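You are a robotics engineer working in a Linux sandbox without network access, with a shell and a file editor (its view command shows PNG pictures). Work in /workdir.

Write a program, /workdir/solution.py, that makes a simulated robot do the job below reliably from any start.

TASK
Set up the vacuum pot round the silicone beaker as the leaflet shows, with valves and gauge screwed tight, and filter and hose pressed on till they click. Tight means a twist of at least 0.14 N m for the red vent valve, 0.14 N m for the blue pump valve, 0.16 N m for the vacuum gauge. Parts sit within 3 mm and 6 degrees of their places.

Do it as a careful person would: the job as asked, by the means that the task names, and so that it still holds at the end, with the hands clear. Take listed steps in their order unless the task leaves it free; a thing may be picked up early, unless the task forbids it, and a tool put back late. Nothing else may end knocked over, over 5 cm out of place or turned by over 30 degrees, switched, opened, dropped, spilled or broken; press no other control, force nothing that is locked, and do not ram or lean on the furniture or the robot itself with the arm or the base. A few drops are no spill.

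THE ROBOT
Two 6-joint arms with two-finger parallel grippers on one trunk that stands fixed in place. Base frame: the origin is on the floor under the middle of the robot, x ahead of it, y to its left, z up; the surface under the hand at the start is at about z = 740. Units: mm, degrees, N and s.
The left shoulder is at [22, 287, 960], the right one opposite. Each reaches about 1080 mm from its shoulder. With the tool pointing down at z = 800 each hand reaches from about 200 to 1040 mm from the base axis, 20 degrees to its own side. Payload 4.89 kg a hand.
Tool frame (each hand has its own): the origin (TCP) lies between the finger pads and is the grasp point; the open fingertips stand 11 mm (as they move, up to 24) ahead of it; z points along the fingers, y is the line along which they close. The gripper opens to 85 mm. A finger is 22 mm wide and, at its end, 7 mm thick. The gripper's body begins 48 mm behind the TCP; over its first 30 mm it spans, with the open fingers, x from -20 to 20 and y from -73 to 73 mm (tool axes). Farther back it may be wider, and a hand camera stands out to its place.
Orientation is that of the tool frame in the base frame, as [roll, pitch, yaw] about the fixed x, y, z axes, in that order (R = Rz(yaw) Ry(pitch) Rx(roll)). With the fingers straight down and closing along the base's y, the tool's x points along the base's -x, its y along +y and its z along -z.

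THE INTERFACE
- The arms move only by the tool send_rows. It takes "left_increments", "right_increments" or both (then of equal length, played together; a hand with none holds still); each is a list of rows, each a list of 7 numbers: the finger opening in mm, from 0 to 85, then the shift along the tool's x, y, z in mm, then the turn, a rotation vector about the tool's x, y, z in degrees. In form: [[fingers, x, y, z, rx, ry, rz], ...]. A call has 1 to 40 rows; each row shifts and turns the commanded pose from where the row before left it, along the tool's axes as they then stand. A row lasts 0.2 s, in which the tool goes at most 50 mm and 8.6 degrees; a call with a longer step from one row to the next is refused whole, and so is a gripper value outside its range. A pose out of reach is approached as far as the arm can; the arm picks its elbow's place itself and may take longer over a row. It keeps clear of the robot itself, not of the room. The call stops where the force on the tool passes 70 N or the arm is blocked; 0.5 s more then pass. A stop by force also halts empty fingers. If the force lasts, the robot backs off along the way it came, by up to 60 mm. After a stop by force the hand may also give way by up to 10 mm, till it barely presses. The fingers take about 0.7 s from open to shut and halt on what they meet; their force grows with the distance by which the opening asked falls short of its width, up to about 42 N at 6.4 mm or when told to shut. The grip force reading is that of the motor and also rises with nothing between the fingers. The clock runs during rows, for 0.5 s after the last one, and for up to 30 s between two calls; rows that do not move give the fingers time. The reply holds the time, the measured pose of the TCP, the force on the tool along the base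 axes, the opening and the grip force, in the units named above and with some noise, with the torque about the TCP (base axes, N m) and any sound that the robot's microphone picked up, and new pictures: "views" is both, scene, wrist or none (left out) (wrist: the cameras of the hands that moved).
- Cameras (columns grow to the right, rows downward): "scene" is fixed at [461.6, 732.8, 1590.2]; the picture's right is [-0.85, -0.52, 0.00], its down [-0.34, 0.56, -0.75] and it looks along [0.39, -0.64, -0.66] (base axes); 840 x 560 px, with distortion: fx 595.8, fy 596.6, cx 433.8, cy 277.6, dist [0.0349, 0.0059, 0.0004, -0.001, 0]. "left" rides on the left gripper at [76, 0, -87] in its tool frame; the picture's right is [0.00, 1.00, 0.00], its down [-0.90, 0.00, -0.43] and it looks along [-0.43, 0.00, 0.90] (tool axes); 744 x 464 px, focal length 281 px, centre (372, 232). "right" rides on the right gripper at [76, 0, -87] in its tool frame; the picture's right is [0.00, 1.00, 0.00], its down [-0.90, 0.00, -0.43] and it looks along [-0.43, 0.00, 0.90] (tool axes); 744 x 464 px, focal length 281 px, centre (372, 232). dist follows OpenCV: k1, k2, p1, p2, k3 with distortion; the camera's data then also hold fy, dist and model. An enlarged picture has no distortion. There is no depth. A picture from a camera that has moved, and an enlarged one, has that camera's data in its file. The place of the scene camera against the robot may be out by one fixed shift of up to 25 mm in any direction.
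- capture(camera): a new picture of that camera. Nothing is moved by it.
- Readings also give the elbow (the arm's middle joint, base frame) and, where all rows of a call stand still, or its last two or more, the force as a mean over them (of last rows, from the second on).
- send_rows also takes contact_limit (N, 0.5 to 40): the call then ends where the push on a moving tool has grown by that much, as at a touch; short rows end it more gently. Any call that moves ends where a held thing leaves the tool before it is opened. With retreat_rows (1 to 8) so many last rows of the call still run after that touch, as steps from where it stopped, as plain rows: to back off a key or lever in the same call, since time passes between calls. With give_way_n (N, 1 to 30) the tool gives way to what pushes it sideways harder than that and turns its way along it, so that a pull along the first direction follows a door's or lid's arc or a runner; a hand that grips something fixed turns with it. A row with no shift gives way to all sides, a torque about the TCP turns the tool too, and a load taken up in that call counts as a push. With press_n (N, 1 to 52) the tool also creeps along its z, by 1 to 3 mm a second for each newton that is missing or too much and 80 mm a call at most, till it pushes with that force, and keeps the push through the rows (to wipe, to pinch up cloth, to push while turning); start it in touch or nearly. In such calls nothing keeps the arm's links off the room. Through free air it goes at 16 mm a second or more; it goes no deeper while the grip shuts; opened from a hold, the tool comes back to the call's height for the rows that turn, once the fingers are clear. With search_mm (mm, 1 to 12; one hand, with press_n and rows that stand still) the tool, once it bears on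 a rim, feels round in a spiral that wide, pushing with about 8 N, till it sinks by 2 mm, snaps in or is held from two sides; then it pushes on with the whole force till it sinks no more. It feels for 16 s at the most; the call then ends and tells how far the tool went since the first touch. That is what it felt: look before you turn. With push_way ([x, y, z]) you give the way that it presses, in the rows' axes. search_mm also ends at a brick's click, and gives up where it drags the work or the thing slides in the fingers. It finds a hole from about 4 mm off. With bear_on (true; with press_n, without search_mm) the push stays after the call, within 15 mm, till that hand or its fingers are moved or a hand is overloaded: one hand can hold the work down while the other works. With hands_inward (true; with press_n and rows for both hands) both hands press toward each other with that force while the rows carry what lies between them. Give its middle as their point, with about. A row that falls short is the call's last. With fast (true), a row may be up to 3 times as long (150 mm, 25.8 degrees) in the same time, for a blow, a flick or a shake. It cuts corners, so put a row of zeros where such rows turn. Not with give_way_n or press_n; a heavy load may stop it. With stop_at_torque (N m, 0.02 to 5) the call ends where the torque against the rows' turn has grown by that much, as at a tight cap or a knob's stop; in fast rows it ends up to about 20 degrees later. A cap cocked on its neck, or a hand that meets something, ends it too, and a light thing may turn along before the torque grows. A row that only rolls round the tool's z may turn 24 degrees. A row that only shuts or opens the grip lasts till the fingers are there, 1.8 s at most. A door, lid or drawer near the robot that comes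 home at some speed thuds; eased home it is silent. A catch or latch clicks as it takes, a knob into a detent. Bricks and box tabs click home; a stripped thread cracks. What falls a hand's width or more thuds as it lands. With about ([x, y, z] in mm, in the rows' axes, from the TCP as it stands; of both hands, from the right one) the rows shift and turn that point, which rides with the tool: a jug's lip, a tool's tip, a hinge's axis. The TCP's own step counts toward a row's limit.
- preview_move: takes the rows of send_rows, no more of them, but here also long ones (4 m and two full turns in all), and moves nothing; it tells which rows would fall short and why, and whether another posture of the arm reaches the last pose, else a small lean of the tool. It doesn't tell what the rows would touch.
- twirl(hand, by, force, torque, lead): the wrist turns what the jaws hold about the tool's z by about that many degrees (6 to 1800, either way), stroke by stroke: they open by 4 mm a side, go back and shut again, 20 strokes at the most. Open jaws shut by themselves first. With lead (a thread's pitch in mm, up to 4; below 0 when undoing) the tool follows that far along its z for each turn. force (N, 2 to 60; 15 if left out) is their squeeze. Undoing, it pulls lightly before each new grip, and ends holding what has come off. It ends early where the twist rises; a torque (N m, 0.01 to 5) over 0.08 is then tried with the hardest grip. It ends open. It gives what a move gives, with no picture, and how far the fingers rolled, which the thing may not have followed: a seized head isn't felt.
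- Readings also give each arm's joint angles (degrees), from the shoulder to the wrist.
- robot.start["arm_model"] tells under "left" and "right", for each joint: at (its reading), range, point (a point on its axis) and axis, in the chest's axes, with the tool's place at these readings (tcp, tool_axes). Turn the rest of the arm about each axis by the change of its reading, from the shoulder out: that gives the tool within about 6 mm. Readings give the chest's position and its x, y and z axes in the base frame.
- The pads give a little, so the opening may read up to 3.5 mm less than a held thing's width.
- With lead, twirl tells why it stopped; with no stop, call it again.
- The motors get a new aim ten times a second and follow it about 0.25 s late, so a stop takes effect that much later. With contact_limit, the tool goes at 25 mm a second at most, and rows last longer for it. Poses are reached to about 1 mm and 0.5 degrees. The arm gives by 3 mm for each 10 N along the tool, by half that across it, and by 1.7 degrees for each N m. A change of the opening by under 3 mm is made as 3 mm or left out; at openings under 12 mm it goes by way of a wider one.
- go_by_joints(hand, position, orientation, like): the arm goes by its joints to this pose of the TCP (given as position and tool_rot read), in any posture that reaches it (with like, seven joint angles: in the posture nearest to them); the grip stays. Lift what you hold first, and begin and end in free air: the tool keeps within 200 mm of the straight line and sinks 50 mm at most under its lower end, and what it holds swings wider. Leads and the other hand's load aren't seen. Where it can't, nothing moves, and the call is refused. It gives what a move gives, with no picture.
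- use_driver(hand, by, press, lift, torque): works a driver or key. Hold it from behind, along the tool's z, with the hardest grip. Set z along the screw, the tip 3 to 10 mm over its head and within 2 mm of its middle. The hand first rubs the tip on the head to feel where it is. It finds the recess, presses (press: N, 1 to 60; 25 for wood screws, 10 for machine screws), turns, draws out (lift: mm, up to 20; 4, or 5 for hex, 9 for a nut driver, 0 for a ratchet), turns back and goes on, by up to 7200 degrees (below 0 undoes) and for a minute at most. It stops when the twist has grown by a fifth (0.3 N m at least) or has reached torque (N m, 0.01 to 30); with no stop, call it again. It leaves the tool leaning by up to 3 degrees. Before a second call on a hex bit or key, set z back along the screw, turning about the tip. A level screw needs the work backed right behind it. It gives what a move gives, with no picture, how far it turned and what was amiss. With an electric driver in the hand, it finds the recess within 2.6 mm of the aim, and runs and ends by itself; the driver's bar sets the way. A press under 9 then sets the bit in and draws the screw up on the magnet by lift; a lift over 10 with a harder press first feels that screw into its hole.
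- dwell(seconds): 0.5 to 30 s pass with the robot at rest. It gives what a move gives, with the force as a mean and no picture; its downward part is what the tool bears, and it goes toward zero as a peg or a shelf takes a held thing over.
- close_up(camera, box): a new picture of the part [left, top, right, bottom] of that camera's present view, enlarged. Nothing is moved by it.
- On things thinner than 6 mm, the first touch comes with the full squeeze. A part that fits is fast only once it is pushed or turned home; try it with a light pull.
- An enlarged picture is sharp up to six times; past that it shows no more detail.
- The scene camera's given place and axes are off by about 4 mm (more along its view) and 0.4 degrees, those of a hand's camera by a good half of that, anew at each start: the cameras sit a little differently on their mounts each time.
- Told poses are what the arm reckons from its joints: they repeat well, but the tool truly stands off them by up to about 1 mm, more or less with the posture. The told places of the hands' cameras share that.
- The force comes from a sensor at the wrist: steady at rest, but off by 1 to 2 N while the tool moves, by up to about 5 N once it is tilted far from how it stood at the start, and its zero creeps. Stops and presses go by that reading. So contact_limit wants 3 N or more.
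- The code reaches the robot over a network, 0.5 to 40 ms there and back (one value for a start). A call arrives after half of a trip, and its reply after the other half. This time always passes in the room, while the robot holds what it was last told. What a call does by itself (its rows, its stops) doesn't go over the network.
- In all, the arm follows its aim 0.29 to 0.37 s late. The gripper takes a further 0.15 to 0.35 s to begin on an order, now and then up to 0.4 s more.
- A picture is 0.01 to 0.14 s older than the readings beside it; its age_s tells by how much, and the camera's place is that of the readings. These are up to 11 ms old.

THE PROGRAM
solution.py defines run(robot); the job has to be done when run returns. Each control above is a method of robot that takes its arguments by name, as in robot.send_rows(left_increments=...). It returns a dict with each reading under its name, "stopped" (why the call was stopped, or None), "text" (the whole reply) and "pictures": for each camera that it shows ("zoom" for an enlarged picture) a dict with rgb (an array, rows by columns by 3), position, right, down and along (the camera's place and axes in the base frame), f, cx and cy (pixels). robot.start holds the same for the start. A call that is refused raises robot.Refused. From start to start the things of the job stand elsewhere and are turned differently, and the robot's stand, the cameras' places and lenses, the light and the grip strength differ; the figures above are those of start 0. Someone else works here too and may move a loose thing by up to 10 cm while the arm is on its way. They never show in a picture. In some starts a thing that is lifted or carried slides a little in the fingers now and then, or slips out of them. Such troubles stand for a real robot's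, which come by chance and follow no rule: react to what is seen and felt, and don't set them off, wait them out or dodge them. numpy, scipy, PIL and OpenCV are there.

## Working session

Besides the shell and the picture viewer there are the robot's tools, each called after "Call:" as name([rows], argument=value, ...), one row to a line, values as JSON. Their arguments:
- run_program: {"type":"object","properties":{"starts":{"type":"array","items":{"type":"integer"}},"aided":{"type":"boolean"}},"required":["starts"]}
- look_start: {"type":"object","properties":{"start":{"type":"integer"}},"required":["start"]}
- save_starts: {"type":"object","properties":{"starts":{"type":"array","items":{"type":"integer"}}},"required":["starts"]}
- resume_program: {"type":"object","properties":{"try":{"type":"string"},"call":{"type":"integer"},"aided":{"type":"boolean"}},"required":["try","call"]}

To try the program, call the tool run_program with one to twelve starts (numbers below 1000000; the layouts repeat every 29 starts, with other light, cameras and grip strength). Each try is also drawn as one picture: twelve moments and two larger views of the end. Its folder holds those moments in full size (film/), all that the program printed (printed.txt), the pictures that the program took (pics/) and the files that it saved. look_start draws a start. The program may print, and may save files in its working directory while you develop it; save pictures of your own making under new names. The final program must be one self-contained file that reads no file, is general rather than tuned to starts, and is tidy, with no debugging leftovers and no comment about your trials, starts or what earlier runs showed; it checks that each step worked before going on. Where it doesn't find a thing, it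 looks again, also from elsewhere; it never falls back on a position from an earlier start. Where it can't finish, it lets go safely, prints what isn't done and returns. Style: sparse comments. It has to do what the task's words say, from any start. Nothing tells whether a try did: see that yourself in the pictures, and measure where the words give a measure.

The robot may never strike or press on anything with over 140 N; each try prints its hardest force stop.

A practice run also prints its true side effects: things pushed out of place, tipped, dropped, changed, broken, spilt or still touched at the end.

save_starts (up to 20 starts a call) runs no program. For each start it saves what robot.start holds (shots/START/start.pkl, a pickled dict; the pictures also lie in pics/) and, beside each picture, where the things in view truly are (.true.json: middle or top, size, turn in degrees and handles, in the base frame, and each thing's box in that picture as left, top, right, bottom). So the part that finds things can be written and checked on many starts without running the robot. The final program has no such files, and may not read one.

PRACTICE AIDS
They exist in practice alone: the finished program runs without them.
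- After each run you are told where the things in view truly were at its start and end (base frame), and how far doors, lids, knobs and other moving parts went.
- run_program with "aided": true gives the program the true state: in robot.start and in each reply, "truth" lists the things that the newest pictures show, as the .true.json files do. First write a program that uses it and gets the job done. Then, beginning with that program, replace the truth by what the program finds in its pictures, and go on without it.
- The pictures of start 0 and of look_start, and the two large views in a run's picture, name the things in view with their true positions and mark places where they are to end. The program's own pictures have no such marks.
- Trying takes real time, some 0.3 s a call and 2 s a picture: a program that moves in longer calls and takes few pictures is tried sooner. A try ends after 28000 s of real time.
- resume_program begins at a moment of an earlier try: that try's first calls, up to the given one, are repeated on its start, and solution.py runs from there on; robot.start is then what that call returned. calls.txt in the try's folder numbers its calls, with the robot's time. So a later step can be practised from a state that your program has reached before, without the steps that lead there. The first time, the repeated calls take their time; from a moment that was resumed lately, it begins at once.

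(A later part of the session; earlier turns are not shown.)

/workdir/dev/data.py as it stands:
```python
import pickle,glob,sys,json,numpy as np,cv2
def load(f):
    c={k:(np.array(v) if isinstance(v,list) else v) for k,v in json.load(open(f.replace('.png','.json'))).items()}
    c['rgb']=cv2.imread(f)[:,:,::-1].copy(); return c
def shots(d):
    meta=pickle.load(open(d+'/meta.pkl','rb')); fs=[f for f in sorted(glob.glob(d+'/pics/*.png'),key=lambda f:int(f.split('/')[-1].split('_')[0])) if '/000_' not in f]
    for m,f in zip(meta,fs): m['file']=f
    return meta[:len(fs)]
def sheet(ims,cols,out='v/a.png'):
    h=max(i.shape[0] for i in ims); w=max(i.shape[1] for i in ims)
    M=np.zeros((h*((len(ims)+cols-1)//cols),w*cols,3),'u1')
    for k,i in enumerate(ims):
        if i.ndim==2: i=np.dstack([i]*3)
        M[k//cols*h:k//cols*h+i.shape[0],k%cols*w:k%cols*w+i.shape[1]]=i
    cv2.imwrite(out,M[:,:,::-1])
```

```bash
cd /workdir && cat src/d_vision.py src/e_search.py src/f_scene.py
```

```text
# ---------------------------------------------------------------- pictures

CAMERA_PLACE = np.array([76.0, 0, -87])
PAD_HALF, PAD_CORNER, PAD_THICK, PAD_LENGTH = 10.45, 3.5, 7.25, 37.5


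def ramp(value, low, high):
    return np.clip((value - low) / (high - low), 0, 1)


def chroma(rgb):
    log = np.log(rgb + 4)
    return log[..., [0, 2]] - log[..., [1]]


def painted(paint, rgb, tint):
    """From 0 to 1, how well colours match a paint; tint is the table's chroma in this camera."""
    u, v = np.moveaxis(chroma(rgb) - tint, -1, 0)
    if paint == "red":
        return ramp(u + 0.25 * v, 0.25, 0.5)
    if paint == "redder":
        return u / 0.08
    if paint == "blue":
        return ramp(v - u, 0.6, 1.0)
    if paint == "brass":
        return ramp(-v, 0.25, 0.6) * ramp(u, -0.25, -0.1)
    if paint == "bronze":
        return ramp(u - v, 0.12, 0.3) * ramp(-u, -0.5, -0.35)
    if paint == "pale":
        return ramp(v - u, 0.35, 0.6)
    return ramp(-np.hypot(u / 0.11, v / 0.2), -1.2, -0.8)


def frustum_blocks(solid, eye, points):
    """Which lines of sight from eye to points pass through the solid (all in its part's frame)."""
    span = length(solid.b - solid.a)
    axis, start, way = (solid.b - solid.a) / span, eye - solid.a, points - eye
    s0, ds = start @ axis, way @ axis + 1e-9
    ends = np.sort([(0.2 - s0) / ds, (span - 0.2 - s0) / ds], 0).clip(0, 1)
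    off, drift = start - s0 * axis, way - np.outer(ds, axis)
    nearest = (-(drift @ off) / ((drift ** 2).sum(1) + 1e-9)).clip(*ends)
    t = np.array([ends[0], ends[1], nearest])
    radius = np.linalg.norm(off + t[..., None] * drift, axis=-1)
    outer = solid.ra + (solid.rb - solid.ra) * (s0 + t * ds) / span
    bore = solid.bore + outer - solid.rb if solid.bore else -1
    return (ends[1] > ends[0]) & (radius < outer - 0.4).any(0) & (radius > bore + 0.4).any(0)


class View:
    """A hand camera's picture, with the hand as it stood."""

    def __init__(self, picture, tool, opening, mount_error, tint):
        self.rgb = np.asarray(picture["rgb"], np.float32)
        self.tool, self.opening, self.tint, self.blurred = tool, opening, tint, {}
        correction = tool @ mount_error @ np.linalg.inv(tool)
        self.eye = apply(correction, np.asarray(picture["position"], float))
        self.axes = np.array([picture["right"], picture["down"], picture["along"]]) @ correction[:3, :3].T
        self.focal, self.centre = picture["f"], np.array([picture["cx"], picture["cy"]]) - 0.5
        self.size = np.array(self.rgb.shape[1::-1])

    def depth(self, points):
        return np.maximum((points - self.eye) @ self.axes[2], 1.0)

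    def project(self, points):
        return self.centre + self.focal * ((points - self.eye) @ self.axes[:2].T) / self.depth(points)[..., None]

    def colours(self, pixels, blur=0.5):
        level = round(np.log(blur) / np.log(1.4))
        if level not in self.blurred:
            self.blurred[level] = cv2.GaussianBlur(self.rgb, (0, 0), 1.4 ** level)
        u, v = np.moveaxis(np.float32(pixels).clip(-10, 1e4), -1, 0)
        return cv2.remap(self.blurred[level], u, v, cv2.INTER_LINEAR, borderMode=cv2.BORDER_REPLICATE)

    def hand_mask(self):
        mask = np.zeros(self.rgb.shape[:2], np.uint8)
        for box, side in product(corners(hand_boxes(self.opening)[:5] + [[-1] * 3, [1] * 3]), (1, -1)):
            pixels = self.project(apply(self.tool, box * [1, side, 1])).clip(-2e4, 2e4)
            cv2.fillConvexPoly(mask, cv2.convexHull(np.int32(pixels)), 1)
        return mask

    def sees(self, points, things=(), hand=True):
        """Which points lie in the picture, hidden neither by the hand nor by the (solids, pose) things."""
        pixels = self.project(points)
        seen = (pixels > 2).all(1) & (pixels < self.size - 3).all(1)
        if hand:
            to_tool = np.linalg.inv(self.tool)
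            eye = apply(to_tool, self.eye)
            way = apply(to_tool, points) - eye + 1e-9
            for (low, high), side in product(hand_boxes(self.opening)[:5], (1, -1)):
                t = np.sort([(corner * [1, side, 1] - eye) / way for corner in (low - 0.7, high + 0.7)], 0)
                seen &= t[0].max(1).clip(0) > t[1].min(1).clip(None, 1)
        for solids, T in things:
            inverse = np.linalg.inv(T)
            eye, local = apply(inverse, self.eye), apply(inverse, points)
            for solid in solids:
                if solid.opaque:
                    seen &= ~frustum_blocks(solid, eye, local)
        return seen


def hull_edge(view, points, spacing):
    """Points along the outline of a convex body, and their outward normals in the picture."""
    pixels = view.project(points)
    order = cv2.convexHull(np.float32(pixels), returnPoints=False)[:, 0]
    order = np.r_[order, order[0]]
    sides = np.diff(pixels[order], axis=0)
    run = np.r_[0, np.cumsum(np.linalg.norm(sides, axis=1))]
    count = int(np.clip(run[-1] * view.depth(points).mean() / view.focal / spacing, 12, 160))
    at = (np.arange(count) + 0.5) * run[-1] / count
    k = np.searchsorted(run, at) - 1
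    t = ((at - run[k]) / (run[k + 1] - run[k]))[:, None]
    return points[order[k]] * (1 - t) + points[order[k + 1]] * t, unit(sides[k])[:, ::-1] * [1, -1]


def outline(view, solids, T, others=()):
    """The visible edges of a part: points, outward normals and the paint within."""
    edges = []
    for solid in solids:
        spacing = 1.0 + solid.rb / 40
        edges.append((*hull_edge(view, apply(T, solid.hull_points()), spacing), solid.paint))
        if solid.bore and solid.rim:
            for radius in (solid.bore, solid.rb):
                edges.append((*hull_edge(view, apply(T, solid.circle(solid.b, radius, 128)), spacing), ""))
    points, normals = (np.vstack([edge[k] for edge in edges]) for k in (0, 1))
    paints = np.concatenate([[edge[2]] * len(edge[0]) for edge in edges])
    seen = view.sees(points, [(solids, T), *others])
    return points[seen], normals[seen], paints[seen]


def edge_strengths(view, points, normals, paints, step):
    """How much each point looks like its edge, at 41 offsets of step mm along its normal."""
    scale = step * view.focal / view.depth(points)
    offsets = np.arange(-22, 23)[:, None] * (scale[:, None] * normals)[:, None]
    strip = view.colours(view.project(points)[:, None] + offsets, max(0.5, 0.5 * np.median(scale)))
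    inner, outer = (strip[:, :-4] + strip[:, 1:-3]) / 2, (strip[:, 3:-1] + strip[:, 4:]) / 2
    contrast = np.linalg.norm(inner - outer, axis=2) / (np.linalg.norm(inner + outer, axis=2) / 2 + 30)
    strength = contrast / (contrast + 0.15)
    for paint in set(paints) - {""}:
        rows = paints == paint
        change = painted(paint, strip[rows, :-4], view.tint) - painted(paint, strip[rows, 4:], view.tint)
        strength[rows] *= 0.2 + 1.3 * change.clip(0, 1)
    return strength


@dataclass
class Fit:
    pose: np.ndarray
    score: float = 0.0


def best(fits):
    return max(fits, key=lambda fit: fit.score, default=Fit(np.eye(4)))


def fit_edges(views, edges_of, T, pivot, spread, frame=np.eye(3)):
    """Moves a part onto the pictures' edges; spread: its freedom along and about the frame's axes."""
    spread = np.asarray(spread, float)
    total, rng = np.zeros(6), np.random.default_rng(0)
    pixel = min(float(view.depth(pivot)) / view.focal for view in views)

    def moved():
        return shifted(about(pivot, frame @ (total * spread)[3:]) @ T, frame @ (total * spread)[:3])

    for stage in range(5):
        centre, slopes, edges = pivot + frame @ (total * spread)[:3], [], []
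        for view in views:
            points, normals, paints = edges_of(view, moved())
            if len(points):
                moves = [0 * points + axis for axis in frame.T] + [np.radians(np.cross(axis, points - centre)) for axis in frame.T]
                across = [((view.project(points + 0.1 * move) - view.project(points)) * normals).sum(1) for move in moves]
                slopes.append(10 * np.transpose(across) * spread * view.depth(points)[:, None] / view.focal)
                edges.append((view, points, normals, paints))
        if sum(map(len, slopes)) < 25:
            return Fit(T)
        slope, finest = np.vstack(slopes), max(0.1, 0.4 * pixel)
        widest = max(finest, 0.11 * abs(slope).max())
        step = (widest, np.sqrt(widest * finest), finest, finest, max(0.3, 0.6 * pixel))[stage]
        strength = np.vstack([edge_strengths(*edge, step) for edge in edges])
        if stage == 4:
            return Fit(moved(), float(strength[:, 19:22].max(1).mean()) * min(1, len(strength) / 80))
        total += search_shift(strength, slope / step, total, rng) if stage < 2 else refine_shift(strength, slope / step, total, step)


def search_shift(strength, slope, total, rng):
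    rows, change = np.arange(len(slope)), np.zeros(6)
    width = np.minimum(1.0, (10 if total.any() else 20) / (abs(slope).max(0) + 1e-9))
    for _ in range(6):
        trials = change + width * rng.standard_normal((400, 6))
        at = (trials @ slope.T + 20).clip(0, 39.999)
        low = at.astype(int)
        quality = (strength[rows, low] * (1 + low - at) + strength[rows, low + 1] * (at - low)).mean(1)
        elite = trials[np.argsort(0.01 * ((trials + total) ** 2).sum(1) - quality)[:12]]
        change, width = elite[0], 0.5 * width + 0.25 * elite.std(0)
    return change


def refine_shift(strength, slope, total, step):
    rows, change = np.arange(len(slope)), np.zeros(6)
    for window in (4.0, 3.0, 2.0, 2.0):
        pull = np.exp(-0.5 * ((np.arange(41) - 20 - (slope @ change)[:, None]) / window) ** 2)
        peak = (strength * pull)[:, 1:-1].argmax(1) + 1
        for _ in range(2):
            peak = (peak + strength[rows[:, None], peak[:, None] + [-1, 0, 1]].argmax(1) - 1).clip(1, 39)
        before, top, after = (strength[rows, peak + k] for k in (-1, 0, 1))
        found = peak - 20 + ((after - before) / (4 * top - 2 * before - 2 * after).clip(1e-6)).clip(-1, 1)
        weight = (top * step / 0.6) ** 2 / (1 + ((found - slope @ change) / window) ** 2) ** 2
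        change = np.linalg.solve((slope.T * weight) @ slope + np.eye(6), (slope.T * weight) @ found - total)
    return change


def fit_solids(views, solids, T, spread, frame=np.eye(3), others=(), pivot=None):
    pivot = apply(T, np.mean([solid.b for solid in solids], 0)) if pivot is None else pivot
    return fit_edges(views, lambda view, at: outline(view, solids, at, others), T, pivot, spread, frame)


def pad_edges(view, T):
    """The outline of both finger pads."""
    gap, tip = view.opening / 2, fingertip(view.opening)
    arc = PAD_CORNER * heading(np.linspace(0, 90, 8))[:, :2] + [PAD_HALF - PAD_CORNER, tip - PAD_CORNER]
    profile = np.vstack([arc, [[PAD_HALF, tip - PAD_LENGTH]]])
    edges = []
    for side in (1, -1):
        pad = np.array([[mirror * x, side * y, z] for x, z in profile for mirror in (1, -1) for y in (gap, gap + PAD_THICK)])
        points, normals = hull_edge(view, apply(T, pad), 0.5)
        x, _, z = apply(np.linalg.inv(T), points).T
        free = (z > tip - PAD_LENGTH + 0.1) | (x < 0.1 - PAD_HALF)
        edges.append((points[free], normals[free]))
    points, normals = (np.vstack([edge[k] for edge in edges]) for k in (0, 1))
    return points, normals, np.full(len(points), "")


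class Camera:
    def __init__(self, arm):
        self.arm, self.mount_error, self.tint, self.calibrated = arm, np.eye(4), None, False
        self.first = arm.robot.start["pictures"][arm.name], arm.pose

    def look(self, points=None):
        """A new picture, enlarged on these points."""
        first = View(*self.first, 0, self.mount_error, None)
        corner, size = np.zeros(2), first.size
        if points is not None:
            pixels = first.project(apply(first.tool @ np.linalg.inv(self.arm.pose), points)).clip(0, size)
            size = size * np.clip(((np.ptp(pixels, axis=0) + 16) / size).max(), 1 / 6, 1)
            corner = ((pixels.min(0) + pixels.max(0) - size) / 2).clip(0, first.size - size)
        reply = self.arm.robot.close_up(camera=self.arm.name, box=[int(v) for v in (*corner, *(corner + size))])
        return View(reply["pictures"]["zoom"], self.arm.pose, self.arm.width, self.mount_error, self.tint)

    def calibrate(self):
        """Takes the table's tint and the camera's place on the hand; the open hand has to look down on the table."""
        self.tint = np.median(chroma(self.look().rgb[20:240, 260:500]).reshape(-1, 2), 0)
        pads = corners(hand_boxes(self.arm.width)[0] + [[-3] * 3, [3] * 3])
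        view = self.look(apply(self.arm.pose, np.vstack([pads, pads * [1, -1, 1]])))
        fit = best(fit_edges([view], pad_edges, shifted(view.tool, start), view.eye + start, [5, 5, 5, 0.3, 0.3, 0.3])
                   for start in 2.5 * np.array(list(product((-1, 1), repeat=3))))
        if fit.score > 0.45:
            self.mount_error, self.calibrated = np.linalg.inv(fit.pose) @ view.tool, True


# ---------------------------------------------------------------- finding things

CELL = 2.0
GRID = np.stack(np.meshgrid(np.arange(430, 1170, CELL), np.arange(-400, 620, CELL), 0.0, indexing="ij"), -1)[:, :, 0]
CLEAR, SURE, LIKELY = 0.55, 0.45, 0.33
MARKS = {"gasket": "red", "red valve": "red", "blue valve": "blue", "filter": "red", "coupler": "blue"}


def disc(radius):
    return cv2.getStructuringElement(cv2.MORPH_ELLIPSE, (2 * round(radius / CELL) + 1,) * 2)


def mean_within(values, radius):
    return cv2.filter2D(np.float32(values), -1, np.float32(disc(radius) / disc(radius).sum()))


def from_above(view, height, mask=None):
    """The picture laid on the level plane at that height, and where the mask leaves it free."""
    pixels = np.float32(view.project(GRID + height * Z)).clip(-10, 1e4)
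    free = cv2.remap(1 - (view.hand_mask() if mask is None else mask), pixels[..., 0], pixels[..., 1], cv2.INTER_NEAREST)
    scale = CELL * view.focal / max(view.eye[2] - height, 50)
    return view.colours(pixels, max(0.5, 0.4 * scale)), cv2.erode(free, disc(4)) > 0


def top_view(view, height, things):
    """Where the level at that height shows, past hand and things, and where it is bare wood."""
    mask = view.hand_mask()
    for solids, T in things:
        for solid in solids:
            cv2.fillConvexPoly(mask, cv2.convexHull(np.int32(view.project(apply(T, solid.hull_points())).clip(-2e4, 2e4))), 1)
    rgb, seen = from_above(view, height, mask)
    wood, light = seen & (painted("wood", rgb, view.tint) > 0.5), rgb.sum(2)
    return seen, wood & (light > 0.2 * np.median(light[wood]) if wood.any() else False)


def ring_map(view, radius, height):
    """How well a level circle round each cell follows the picture's edges."""
    rgb, seen = from_above(view, height)
    log = np.log(rgb + 15)
    slope = cv2.Sobel(log, -1, 0, 1) + 1j * cv2.Sobel(log, -1, 1, 0)
    doubled = (slope ** 2).sum(2)
    doubled *= seen / (abs(doubled) + 0.25)
    steps = np.arange(-round(radius / CELL) - 4, round(radius / CELL) + 5)
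    offset = steps[:, None] + 1j * steps
    band = np.exp(-0.5 * (abs(offset) - radius / CELL) ** 2)
    band /= band.sum()
    kernel = band * np.exp(2j * np.angle(offset))

    def spread(values, weights):
        return cv2.filter2D(np.float32(values), -1, np.float32(weights), borderType=cv2.BORDER_CONSTANT)

    return (spread(doubled.real, kernel.real) + spread(doubled.imag, kernel.imag)) / spread(seen, band).clip(0.7)


def paint_map(view, paint, height):
    rgb, seen = from_above(view, height)
    return painted(paint, rgb, view.tint) * seen


def peaks(values, height, least, count, apart=20):
    values, found = values.copy(), []
    while len(found) < count and values.max() > least:
        point = GRID[np.unravel_index(values.argmax(), values.shape)]
        values[np.linalg.norm(GRID - point, axis=2) < apart] = 0
        found.append(point + height * Z)
    return found


def patches(view, paint, radius, height, allowed):
    paint = paint_map(view, paint, height)
    return peaks((mean_within(paint, 0.85 * radius) - mean_within(paint, 2.2 * radius)) * allowed, height, 0.35, 14)


def guesses_of(view, name, level, allowed):
    """Groups of poses, one for each place where the part may rest on that level."""
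    if name in LYING:
        body = next(solid for solid in SHAPES[name] if solid.paint == MARKS[name])
        for point in patches(view, body.paint, body.rb, level + radius_of(name), allowed):
            yield [lying(point - (body.a[2] + body.b[2]) / 2 * heading(towards), towards) @ upright(0 * Z, roll)
                   for towards in range(0, 360, 15) for roll in ((90, -90) if name == "coupler" else (0,))]
    widest = max(SHAPES[name], key=lambda solid: solid.rb)
    values = ring_map(view, (widest.rb + (widest.bore or widest.rb)) / 2, level + widest.b[2]) * allowed
    if name in MARKS:
        values *= cv2.dilate(mean_within(paint_map(view, MARKS[name], level + widest.b[2]), 4), disc(min(widest.rb + 16, 100)))
    if name == "beaker":
        values *= ramp(mean_within(paint_map(view, "pale", level + widest.b[2]), 22), 0.15, 0.5)
    yaws = {"pot": range(0, 180, 4), "lid": range(0, 360, 4), "coupler": range(0, 360, 20)}.get(name, [0])
    for point in peaks(values, level + widest.b[2], 0.25 if name in LYING else 0.4, 4):
        yield [upright(point - widest.b[2] * Z, yaw) for yaw in yaws]


def fit_resting(views, name, T, others=(), shift=4.0, rise=0.5):
    """Fits a part that rests on a level top."""
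    if stands(T):
        spread, frame = [shift, shift, rise, 0, 0, {"pot": 3, "lid": 3, "coupler": 10}.get(name, 0)], np.eye(3)
    else:
        spread, frame = [shift, shift, rise, 12 if name == "coupler" else 0, 1, 8], turn(azimuth(T[:3, 2]) * Z)
    return fit_solids(views, SHAPES[name], T, spread, frame, others, middle_of(name, T))


def best_guess(view, name, guesses, others=()):
    def rough(T):
        points, normals, paints = outline(view, SHAPES[name], T)
        return edge_strengths(view, points, normals, paints, 1.2)[:, 19:22].max(1).mean() if len(points) > 30 else 0

    def fitted(T):
        fit = fit_resting([view], name, T, others)
        shown = view.sees(spheres_of(name, fit.pose)[:, :3]).mean()
        return Fit(fit.pose, fit.score * min(1, shown / 0.7))

    return best(map(fitted, sorted(guesses, key=rough)[-3:]))


def table_height(camera, view):
    """From the size in which the gasket shows; None if it doesn't."""
    found = [(ring_map(view, 96, height) + ring_map(view, 80, height), height) for height in range(780, 1000, 12)]
    values, height = max(found, key=lambda each: each[0].max())
    for point in peaks(values, height - 9, 0.5, 1):
        fit = fit_resting([camera.look(points_round("gasket", upright(point), 15))], "gasket", upright(point), rise=15)
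        if fit.score > LIKELY:
            return fit.pose[2, 3]
    return None


def clutter_of(views, table, things, behind):
    """Spheres for the tall and for the low things that are no parts, and a map of the bare table."""
    nearest, busy = np.full(GRID.shape[:2], np.inf), np.zeros(GRID.shape[:2], np.uint8)
    for view in views:
        seen, wood = top_view(view, table, things)
        distance = np.where(seen, np.linalg.norm((GRID - view.eye)[..., :2], axis=2), np.inf)
        busy, nearest = np.where(distance < nearest, ~wood, busy), np.minimum(distance, nearest)
    busy = cv2.morphologyEx(np.uint8(busy), cv2.MORPH_OPEN, disc(2))
    large, medium = (cv2.morphologyEx(cv2.morphologyEx(busy, cv2.MORPH_CLOSE, disc(gaps)), cv2.MORPH_OPEN, disc(size))
                     for gaps, size in ((6, 36), (14, 26)))
    large |= medium & cv2.dilate(large, disc(80))
    tall = [NO_SPHERES]
    for setback, heights in ((24, (20, 60, 110)), (60, (160, 205, 250))):
        inner = cv2.erode(large, disc(setback))
        for contour in cv2.findContours(inner, cv2.RETR_LIST, cv2.CHAIN_APPROX_NONE)[0]:
            points = GRID[contour[::12, 0, 1], contour[::12, 0, 0]]
            tall += [[[x, y, table + height, 26]] for x, y, _ in points if x > behind for height in heights]
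    low = GRID[::2, ::2][(busy > cv2.dilate(large, disc(8)))[::2, ::2]]
    return np.vstack(tall), np.c_[low + (table + 8) * Z, np.full(len(low), 3)], busy == 0


# ---------------------------------------------------------------- what is known of the table

class Scene:
    def __init__(self):
        self.table = None
        self.poses, self.scores = {}, {}
        self.built, self.first_places, self.last_places = [], [], {}
        self.stack_lost = False
        self.tall, self.low, self.bare = NO_SPHERES, NO_SPHERES, None

    def things(self, without=(), least=0.0):
        return [(SHAPES[name], T) for name, T in self.poses.items() if name not in without and self.scores[name] >= least]

    def spheres(self, without=()):
        return np.vstack([self.tall] + [spheres_of(name, T) for name, T in self.poses.items() if name not in without])

    def sure_of(self, name):
        return self.scores.get(name, 0) >= SURE

    def seat(self, name):
        support, place = SEATS[name]
        return apply(self.poses[support], place)

    def note(self, name, fit):
        """Takes a part's new pose; what is built on it goes along."""
        for rider in self.built:
            if SEATS[rider][0] == name:
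                self.note(rider, Fit(fit.pose @ np.linalg.inv(self.poses[name]) @ self.poses[rider], self.scores[rider]))
        self.poses[name], self.scores[name] = fit.pose, fit.score

    def forget(self, name):
        self.last_places[name] = self.poses.pop(name)[:2, 3]
        del self.scores[name]

    def search(self, camera, view, name, level, others):
        """The best fit among the places in the view where the part may rest, each looked at closely."""
        allowed, filled = np.ones(GRID.shape[:2], bool), []
        if level == self.table:
            for solids, T in others:
                filled.append(([replace(solid, bore=solid.bore * (solid.bore > 75 > solid.b[2]), opaque=True) for solid in solids], T))
                if min(radius_of(name), max(solid.rb for solid in solids)) > 80:
                    allowed &= np.linalg.norm((GRID - T[:3, 3])[..., :2], axis=2) > 100
        if level == self.table and radius_of(name) < 50:
            seen, wood = top_view(view, level, [])
            allowed &= mean_within(wood, 50) > 0.3 * mean_within(seen, 50)
        found = best([])
        for guesses in guesses_of(view, name, level, allowed):
            centre = np.mean([middle_of(name, T) for T in guesses], 0)
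            if radius_of(name) > 80 or view.sees(np.array([[*centre[:2], level + 9]]), filled, hand=False)[0]:
                around = np.vstack([points_round(name, T, 8) for T in guesses])
                found = best([found, best_guess(camera.look(around), name, guesses, others)])
                if found.score >= CLEAR:
                    break
        return found

    def find(self, camera, view, names):
        """Searches the view for those of the parts that haven't shown clearly yet."""
        for name in names:
            if self.scores.get(name, 0) < CLEAR:
                fit = self.search(camera, view, name, self.table, self.things([name], 0.4))
                if fit.score > max(LIKELY, self.scores.get(name, 0)):
                    self.note(name, fit)

    def measure_table(self, views):
        """Sets the table's height by how the large parts show from several places."""
        fits = [fit_resting(views, name, self.poses[name], self.things([name]), rise=4)
                for name in ("pot", "gasket", "lid", "beaker") if name in self.poses]
        rise = np.median([fit.pose[2, 3] for fit in fits]) - self.table
        self.table += rise
        self.poses = {name: shifted(T, rise * Z) for name, T in self.poses.items()}
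```

```bash
cd /workdir && cat src/g_plan.py dev/trace.py dev/lib.py dev/pics.py mk.sh
```

```text
# ---------------------------------------------------------------- planning

STANDOFF, SHORT_STANDOFF = 50.0, 30.0


@dataclass
class Hold:
    """Where along a part's axis the pads go, how low their tips reach, and the part's width there."""
    at: float
    floor: float
    width: float
    opening: float
    squeeze: float = 0.0


VALVE_STANDING, VALVE_LYING = Hold(27, 17, 26.8, 42), Hold(26, 2.5, 26.8, 42)
STANDING_HOLDS = {
    "beaker": Hold(70, 52, 55, 72, 50), "gasket": Hold(11, 4, 18, 36), "lid": Hold(27, 18.5, 31.4, 50),
    "red valve": VALVE_STANDING, "blue valve": VALVE_STANDING, "gauge": Hold(29, 21, 46.6, 62),
    "filter": Hold(12, 4, 18.7, 34), "coupler": Hold(20, 8, 18.7, 34)}
LYING_HOLDS = {
    "red valve": VALVE_LYING, "blue valve": VALVE_LYING,
    "filter": Hold(13, 3, 18.7, 32), "coupler": Hold(9.3, 4, 18.7, 32)}


@dataclass
class Grasp:
    """The tool's pose in the part's resting frame."""
    tool: np.ndarray
    hold: Hold
    cost: float


@dataclass
class Plan:
    cost: float
    arm: Arm = None
    grasp: Grasp = None
    goal: np.ndarray = None
    final: bool = True


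def pinch(R, point, floor, width):
    """The tool's pose with the pads' middle through point and their lowest corner at the height floor."""
    depth = (point[2] - floor - 11 * abs(R[2, 0])) / -R[2, 2]
    return pose(R, point + (depth - fingertip(width)) * R[:, 2])


def grasps_of(name, T):
    if stands(T):
        hold = STANDING_HOLDS[name]
        directions = range(0, 360, 180 if name == "coupler" else 15)
        for towards, lean, offset in product(directions, (0, 15, 30), (88, -88) if name == "gasket" else (0,)):
            point = hold.at * Z + offset * heading(towards + 90)
            yield Grasp(pinch(leaning(towards, lean), point, hold.floor, hold.width), hold, lean / 25)
        return
    across, size = LYING_HOLDS[name], height_of(name)
    lengthways = Hold(size / 2, across.floor, size, size + 16)
    for towards, lean, high in product((0, 180, 90, -90), (0, 15, 30, 45), (True, False)):
        hold = lengthways if towards % 180 else across
        if lean or high:
            point = hold.at * X - 18 * (1 / np.cos(np.radians(lean)) - 1) * heading(towards)
            tool = pinch(leaning(towards, lean, high), point, hold.floor - radius_of(name), hold.width)
            cost = (hold is lengthways) + (45 - lean) / 90
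            yield Grasp(tool, hold, cost)
            yield Grasp(tool, replace(hold, opening=hold.width + 7), cost + 1.5)


class Planner:
    def __init__(self, scene, arms):
        self.scene, self.arms = scene, arms
        self.failed = []

    def room(self, arm, without=()):
        other = next(each for each in self.arms if each is not arm)
        return Room(self.scene.table, np.vstack([self.scene.spheres(without), other.spheres(other.parking)]))

    def effort(self, arm, tools, room, opening, lift, standoff=STANDOFF):
        """The cost of working at each of these poses; inf where the arm can't."""
        needed = tools, backed(tools, standoff / 2), backed(tools, standoff), shifted(tools, lift * Z)
        cost = sum(map(arm.strain, needed)) / 4
        for T in needed:
            left = np.isfinite(cost)
            if left.any():
                gap = arm.clearance(T[left], room, opening, tips_to_table=20)
                cost[left] += np.where(gap > 1.0, 2 / gap.clip(1.0, 25), np.inf)
        return cost

    def clutter_cost(self, tool, opening):
        """How much hose or other low things lie under the fingers."""
        local = apply(np.linalg.inv(tool), self.scene.low[:, :3])
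        local = local[np.linalg.norm(local, axis=1) < 150]
        local[:, 1] = abs(local[:, 1])
        boxes = hand_boxes(opening)
        gaps = box_distance(local[:, None], boxes[:, 0], boxes[:, 1]).min(1)
        return min(6.0, 0.6 * ramp(-gaps, -5, 0).sum())

    def picks(self, name, T):
        """Ways to take the part from this pose, the best first."""
        grasps, found = list(grasps_of(name, T)), []
        for arm in self.arms:
            room = self.room(arm, [name])
            for opening in {grasp.hold.opening for grasp in grasps}:
                group = [grasp for grasp in grasps if grasp.hold.opening == opening]
                tools = resting(T) @ np.array([grasp.tool for grasp in group])
                for grasp, tool, cost in zip(group, tools, self.effort(arm, tools, room, opening, 70)):
                    if np.isfinite(cost):
                        tried = sum(length((tool - other)[:3] * [40, 40, 40, 1]) < 25 for other in self.failed)
                        found.append(Plan(cost + grasp.cost + 3 * tried + self.clutter_cost(tool, opening), arm, grasp))
        return sorted(found, key=lambda plan: plan.cost)

    def goal_for(self, arm, name, start, T, opening, goals, costs, bound=np.inf):
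        """The best of the goals for a part that is at T when the tool is at start."""
        tools = goals @ np.linalg.inv(T) @ start
        costs = costs + np.linalg.norm(turn_vector(tools[:, :3, :3] @ start[:3, :3].T), axis=1) / 360
        camera_height = tools[:, 2, :3] @ CAMERA_PLACE
        left = np.flatnonzero((costs < bound) & (tools[:, 2, 2] < 0.1) & (camera_height > -5))
        if not len(left):
            return np.inf, None
        costs = costs[left] + self.effort(arm, tools[left], self.room(arm, [name]), opening, hover_of(name))
        return costs.min(), goals[left[costs.argmin()]]

    def move(self, name, T, goals, costs, bound=np.inf):
        """The best way to bring the part from T to one of the goals."""
        chosen = Plan(bound)
        for pick in self.picks(name, T):
            cost, goal = self.goal_for(pick.arm, name, resting(T) @ pick.grasp.tool, T, pick.grasp.hold.opening,
                                       goals, costs + pick.cost, chosen.cost)
            if cost < chosen.cost:
                chosen = replace(pick, cost=cost, goal=goal)
        return chosen

    def seats(self, name):
        """The poses in which the part may go on, and what speaks against each."""
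        yaws = np.arange(0.0, 360, 15)
        costs = 0 * yaws
        if name == "lid":
            handles = azimuth(self.scene.poses["pot"][:3, 0]) + np.array([0, 180])
            yaws = handles[np.argsort(abs(wrap(handles + 110)))[:1]]
            costs = np.zeros(1)
        elif name == "coupler":
            costs = 1.0 * (yaws > 0) + abs(wrap(yaws)) / 90
            yaws = yaws + barb_direction(self.scene)
        return upright(self.scene.seat(name), yaws), costs

    def free_spots(self, name):
        """Bare places on the table among the things, each with room round it."""
        scene = self.scene
        spheres = scene.spheres([name])
        points = np.float32([T[:2, 3] for T in scene.poses.values()] + scene.first_places)
        cells = np.zeros(GRID.shape[:2], np.uint8)
        cv2.fillConvexPoly(cells, cv2.convexHull(np.int32((points - GRID[0, 0, :2]) / CELL)[:, ::-1].copy()), 1)
        free = np.uint8(scene.bare)
        for x, y, _, radius in spheres:
            cv2.circle(free, (round((y - GRID[0, 0, 1]) / CELL), round((x - GRID[0, 0, 0]) / CELL)), round(radius / CELL), 0, -1)
        spare = CELL * cv2.distanceTransform(free, cv2.DIST_L2, 5) * cv2.erode(cells, disc(24)) - max(radius_of(name), height_of(name) / 2)
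        reach = np.min([np.linalg.norm((GRID - arm.base)[..., :2], axis=2) for arm in self.arms], 0)
        away = np.linalg.norm((GRID - scene.poses[name][:3, 3])[..., :2], axis=2)
        values = np.where(spare > 8, 200 + spare.clip(0, 50) - 0.2 * (reach - 700).clip(0) - 0.1 * away, 0)
        return peaks(values, scene.table, 0, 8, apart=80)

    @staticmethod
    def put_downs(name, T, spot):
        """Poses at a spot on the table for a part that rests as in T."""
        turned = upright((0 if stands(T) else radius_of(name)) * Z, np.arange(0.0, 360, 45)) @ shifted(T, -T[:3, 3])
        return shifted(turned, spot - turned[:, :3, 2] * [1, 1, 0] * height_of(name) / 2)

    def bring(self, name):
        """A plan that brings the part to its seat or, failing that, to a better place on the table."""
        T, seats = self.scene.poses[name], self.seats(name)
        chosen, detour = self.move(name, T, *seats), 4.0
        for spot in self.free_spots(name) if chosen.cost > detour + 2 else ():
            for goal in self.put_downs(name, T, spot):
                first = self.move(name, T, goal[None], np.array([detour]), chosen.cost)
                if first.arm:
                    total = first.cost + self.move(name, goal, *seats, min(3 * detour, chosen.cost - first.cost)).cost
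                    if total < chosen.cost - 0.01:
                        chosen = replace(first, cost=total, final=False)
            if chosen.cost < detour + 4:
                break
        if not chosen.arm:
            raise Trouble(f"no way to take the {name}")
        return chosen

    def stroke(self, name, tool_at, opening, counts):
        """The arm and its best run of clear poses, 6 degrees apart, clockwise round the part's axis."""
        runs, round_axis = [], upright(self.scene.poses[name][:3, 3], np.arange(0.0, -720, -6))
        for arm, lean in product(self.arms, (0, 12, 25)):
            tools = round_axis @ tool_at(lean)
            cost = self.effort(arm, tools, self.room(arm, [name]), opening, 10, SHORT_STANDOFF)
            cost += 0.3 * np.allclose(arm.aim, arm.parking) + lean / 8
            for count in counts:
                means = np.convolve(cost, np.ones(count), "valid") / count
                first = means.argmin()
                runs.append((means[first] + counts[0] / count, arm, tools[first:first + count]))
        cost, arm, tools = min(runs, key=lambda run: run[0])
        if not np.isfinite(cost):
            raise Trouble(f"no way to get at the {name}")
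        return arm, tools


def hover_of(name):
    return 125.0 if name == "beaker" else 70.0


def barb_direction(scene):
    return azimuth(scene.poses["lid"][:3, 0]) + 90


# ---- development trace
import time as _time, traceback as _tb, pickle as _pk
np.set_printoptions(precision=1, suppress=True, linewidth=220)
_NAMES={'pot':'vacuum pot','beaker':'silicone beaker','gasket':'rubber gasket','lid':'acrylic lid','red valve':'red vent valve','blue valve':'blue pump valve','gauge':'vacuum gauge','filter':'air filter','coupler':'blue hose coupler'}
class _R:
    def __init__(s,r): s.r=r; s.start=r.start; s.Refused=r.Refused; s.n=0; s.t=0; s.truth={}; s.f=open('trace.txt','w')
    def log(s,*a): print('[%d %.0f]'%(s.n,s.t),*a,file=s.f,flush=True)
    def __getattr__(s,k):
        def call(**kw):
            r=getattr(s.r,k)(**kw); s.n+=1; s.t=r.get('clock',s.t)
            for t in r.get('truth',None) or []: s.truth[t['name']]=t
            x=[l[:170] for l in r['text'].split('\n') if k=='send_rows' and not l.startswith(('left_','right_','clock','chest')) and 'joints allow' not in l]
            if x:
                a='left' if 'left_increments' in kw else 'right'; s.log('    >',a,x,'F',np.array(r[a+'_wrist_force']),'w',r[a+'_gripper_width'])
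            return r
        return call
def _d(name,T):
    t=_rob.truth.get(_NAMES[name]); m=middle_of(name,T)
    return '%s %s yaw %.0f tilt %.1f'%(name,np.r_[m[:2],T[2,3]],azimuth(T[:3,0 if stands(T) else 2]),angle_between(T[:3,2],Z))+(' TRUE %s %s y%s t%s'%(t['centre'][:2],t['foot_top_z'][0],t['yaw'],t['tilt']) if t else '')
def _wrap(cls,name,after=None,before=None):
    f=getattr(cls,name)
    def g(self,*a,**k):
        b=before(self,*a,**k) if before else None
        try: r=f(self,*a,**k)
        except Trouble as e: _rob.log('  !!',name,e); raise
        if after: after(self,r,b,*a,**k)
        return r
    setattr(cls,name,g)
_last=[None]; _views=[]
_fs=fit_solids
def fit_solids(*a,**k):
    r=_fs(*a,**k); _last.append(r.score); return r
def _sc(n): return ' '.join('%.2f'%x for x in _last[n:])
def _n(self,*a,**k): return len(_last)
def _tool(t): return 'lean %.0f tw %.0f %s'%(angle_between(t[:3,2],-Z),azimuth(-t[:3,2]) if t[2,2]>-.999 else azimuth(-t[:3,0]),'hi' if t[2,0]>=-1e-6 else 'lo')
def _plan(self,p,b,name):
    T=self.scene.poses[name]; a=resting(T)@p.grasp.tool
    _rob.log('PLAN',name,'' if p.final else 'SHUNT %s'%p.goal[:3,3],p.arm.name,'%.1f'%p.cost,'w',p.grasp.hold.width,p.grasp.hold.opening,'pick',_tool(a),'place',_tool(p.goal@np.linalg.inv(T)@a),'yaw %.0f'%azimuth(p.goal[:3,0]))
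_wrap(Planner,'bring',_plan)
_wrap(Planner,'stroke',lambda s,r,b,name,*a:_rob.log('STROKE',name,r[0].name,len(r[1]),_tool(r[1][0])))
def _survey(s,r,b):
    _rob.log('table %.1f'%s.scene.table,[ (c.calibrated,apply(c.mount_error,CAMERA_PLACE)-CAMERA_PLACE) for c in s.cameras.values()])
    for n,T in s.scene.poses.items(): _rob.log('  %.2f'%s.scene.scores[n],_d(n,T))
    _pk.dump(s.scene.__dict__,open('scene.pkl','wb'))
_wrap(Job,'survey',_survey)
_wrap(Job,'locate',lambda s,r,b,arm,name:_rob.log('  locate',_sc(b[0]),'by',(r-b[1])[:3,3],_d(name,r)),lambda s,arm,name:(len(_last),s.scene.poses[name]))
_wrap(Job,'take',lambda s,r,b,name,plan:_rob.log('  took %.2f'%_last[-1],'w',s.held.arm.width,_d(name,s.held.origin),'F',s.held.arm.reading('wrist_force')))
_wrap(Job,'see_held',lambda s,r,b,v:_rob.log('  held',_sc(b[0]),'by',(s.held.pose-b[1])[:3,3],'tool',(s.held.in_hand-b[2])[:3,3],'%.1f'%angle_between(s.held.pose[:3,2],b[1][:3,2]),_d(s.held.name,s.held.pose)),lambda s,v:(len(_last),s.held.pose,s.held.in_hand))
_wrap(Job,'see_support',lambda s,r,b,name,v:_rob.log('  support',r,_sc(b[0]),'by',s.scene.seat(name)-b[1],'seat',s.scene.seat(name),_d(SEATS[name][0],s.scene.poses[SEATS[name][0]])),lambda s,name,v:(len(_last),s.scene.seat(name)))
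def _low(s,r,b,T,*a):
    h=s.held; _rob.log('  lower',h.pose[:3,3]-(s.scene.seat(h.name) if SEATS[h.name][0] in s.scene.poses else 0),'F',h.arm.reading('wrist_force')-b)
_wrap(Job,'lower',_low,lambda s,*a:s.held.arm.reading('wrist_force'))
_wrap(Job,'inspect',lambda s,r,b,name,v:_rob.log('  inspect',_sc(b),'off',s.scene.poses[name][:3,3]-s.scene.seat(name),_d(name,s.scene.poses[name])),_n)
_wrap(Job,'tighten',lambda s,r,b,arm,name,foot,zero,ran:_rob.log('  stroke',ran,r,'zero %.2f twist %.2f'%(zero,arm.reading('wrist_torque')[2]-zero),'F',arm.reading('wrist_force'),'w',arm.width,'z %.1f'%(foot[2]-s.scene.seat(name)[2])))
for _k in ('seek','seek_stack','put_down','press','find_stack'): _wrap(Job,_k,lambda s,r,b,*a,_k=_k:_rob.log('  ok',_k,r))
_wrap(Job,'mount',lambda s,r,b,name:_rob.log('DONE',name,'cpu %.0f'%_time.process_time()))
_wrap(Job,'put_on'); _wrap(Job,'screw')
_lk=Camera.look
def _look(self,points=None):
    v=_lk(self,points); _views.append(dict(call=_rob.n,tool=v.tool,opening=v.opening,err=self.mount_error,tint=self.tint)); _pk.dump(_views,open('views.pkl','wb')); return v
Camera.look=_look
_run=run
def run(robot):
    global _rob
    _rob=_R(robot)
    try: _run(_rob)
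    except Exception: _rob.log(_tb.format_exc()); raise
    _rob.log('END cpu %.0f'%_time.process_time())
import sys,glob,time; sys.path.insert(0,'/workdir/dev')
from data import *
for f in sorted(glob.glob('/workdir/src/[a-h]_*.py')): exec(compile(open(f).read(),f,'exec'))
np.set_printoptions(precision=2, suppress=True, linewidth=200)
NAMES={'pot':'vacuum pot','beaker':'silicone beaker','gasket':'rubber gasket','lid':'acrylic lid','red valve':'red vent valve','blue valve':'blue pump valve','gauge':'vacuum gauge','filter':'air filter','coupler':'blue hose coupler'}
def tint_of(m):
    im=load(m['file'])['rgb'].astype('f4'); return np.median(chroma(im[20:240,260:500]).reshape(-1,2),0)
def mkview(m,tint,shift=np.eye(4)): return View(load(m['file']),m['T'],m['w'],shift,tint)
def draw(view,pts,k=1,im=None,col=(0,255,0),gain=1.):
    if im is None: im=cv2.resize(np.clip(view.rgb*gain,0,255).astype('u1'),None,fx=k,fy=k,interpolation=cv2.INTER_CUBIC)
    for p in (view.project(pts)+.5)*k-.5: cv2.circle(im,(int(p[0]*16),int(p[1]*16)),14,col,-1,cv2.LINE_AA,4)
    return im
def run_views(d):
    ms=shots(d); err={}; tint={}
    for m in ms:
        if m['label']=='fingers' and m['arm'] not in err: err[m['arm']]=mount_error_of(mkview(m,np.zeros(2)))[0]
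        if m['label'][0] in 'LR' and m['arm'] not in tint: tint[m['arm']]=tint_of(m)
    for m in ms: m['view']=mkview(m,tint[m['arm']],err[m['arm']])
    return ms
def crop(view,P,half,size=400,gain=1.,pts=None):
    c=view.project(P); k=size/(2*half*view.focal/view.depth(P))
    M=np.array([[k,0,size/2-k*c[0]],[0,k,size/2-k*c[1]]])
    im=cv2.warpAffine(np.clip(view.rgb*gain,0,255).astype('u1'),M,(size,size),flags=cv2.INTER_CUBIC)
    if pts is not None:
        for p in view.project(pts)*k+M[:,2]: cv2.circle(im,(int(p[0]*16),int(p[1]*16)),16,(0,255,0),-1,cv2.LINE_AA,4)
    return im
def survey_views(d):
    ms=shots(d); err={}; tint={}; V={}
    for m in ms:
        if m['label']=='fingers': err[m['arm']]=mount_error_of(mkview(m,np.zeros(2)))[0]
        if m['label'] in('L1','R1'): tint[m['arm']]=tint_of(m)
    for m in ms:
        if m['label'][0] in 'LR':
            v=V[m['label']]=mkview(m,tint[m['arm']],err[m['arm']]); c=load(m['file']); k=744/232
            big=cv2.resize(c['rgb'],(int(744*k),int(464*k)),interpolation=cv2.INTER_CUBIC)
            for t in ms:
                if t['label']=='tile'+m['label']:
                    z=load(t['file']); x0,y0=[int(round(b*k)) for b in t['box'][:2]]; big[y0:y0+464,x0:x0+744]=z['rgb']
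            v.big=big; v.pic=c; v.args=(m['T'],m['w'],err[m['arm']],tint[m['arm']])
    return V,ms[-1]['truth']
def fake_zoom(v,P,half):
    k=744/232; u=v.project(P)+.5; h=half*v.focal/v.depth(P); x0,y0=(max(0,int((q-h)*k)) for q in u); x1,y1=(int((q+h)*k) for q in u)
    c=dict(v.pic); c.update(rgb=v.big[y0:y1,x0:x1],f=c['f']*k,cx=c['cx']*k-x0,cy=c['cy']*k-y0); return View(c,*v.args)

def mount_error_of(view):
    fit = best(fit_edges([view], pad_edges, shifted(view.tool, start), view.eye + start, [5, 5, 5, 0.3, 0.3, 0.3]) for start in 2.5 * np.array(list(product((-1, 1), repeat=3))))
    return np.linalg.inv(fit.pose) @ view.tool, fit.score
class FakeCam:
    def __init__(s,v): s.v=v; s.n=0
    def look(s,points=None):
        if points is None: return s.v
        s.n+=1; v=s.v; k=744/232; p=(v.project(points)+.5).clip(0,[744,464]); x0,y0=((p.min(0)-8).clip(0)*k).astype(int); x1,y1=((p.max(0)+8)*k).astype(int)
        c=dict(v.pic); c.update(rgb=v.big[y0:y1,x0:x1],f=c['f']*k,cx=c['cx']*k-x0,cy=c['cy']*k-y0); return View(c,*v.args)
def run_dir(s): return sorted(glob.glob('/workdir/runs/*_start%s'%s))[-1] if '_' not in str(s) else glob.glob('/workdir/runs/%s*'%s)[0]
def pic_of(d,call):
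    cs=[m['call'] for m in pickle.load(open(run_dir(d)+'/views.pkl','rb'))]
    return sorted(glob.glob(run_dir(d)+'/pics/*_zoom.png'),key=lambda f:int(f.split('/')[-1].split('_')[0]))[cs.index(call)]
def view_of(d,call):
    m=[m for m in pickle.load(open(run_dir(d)+'/views.pkl','rb')) if m['call']==call][0]
    return View(load(pic_of(d,call)),m['tool'],m['opening'],m['err'],m['tint'])
from lib import *
ims=[]; d=None
for a in sys.argv[2:]:
    if ':' in a: d,a=a.split(':')
    im=load(pic_of(d,int(a)))['rgb']; cv2.putText(im,f'{d}:{a}',(5,20),0,.7,(255,255,0),2); ims.append(im)
c=int(sys.argv[1]); k=min(1,1500/744/c); sheet([cv2.resize(i,None,fx=k,fy=k,interpolation=cv2.INTER_AREA) for i in ims],c)
#!/bin/sh
cd /workdir; cat src/[a-h]_*.py > solution.py; [ "$1" = clean ] || cat dev/trace.py $2 >> solution.py; python -m py_compile solution.py && wc -l solution.py
```

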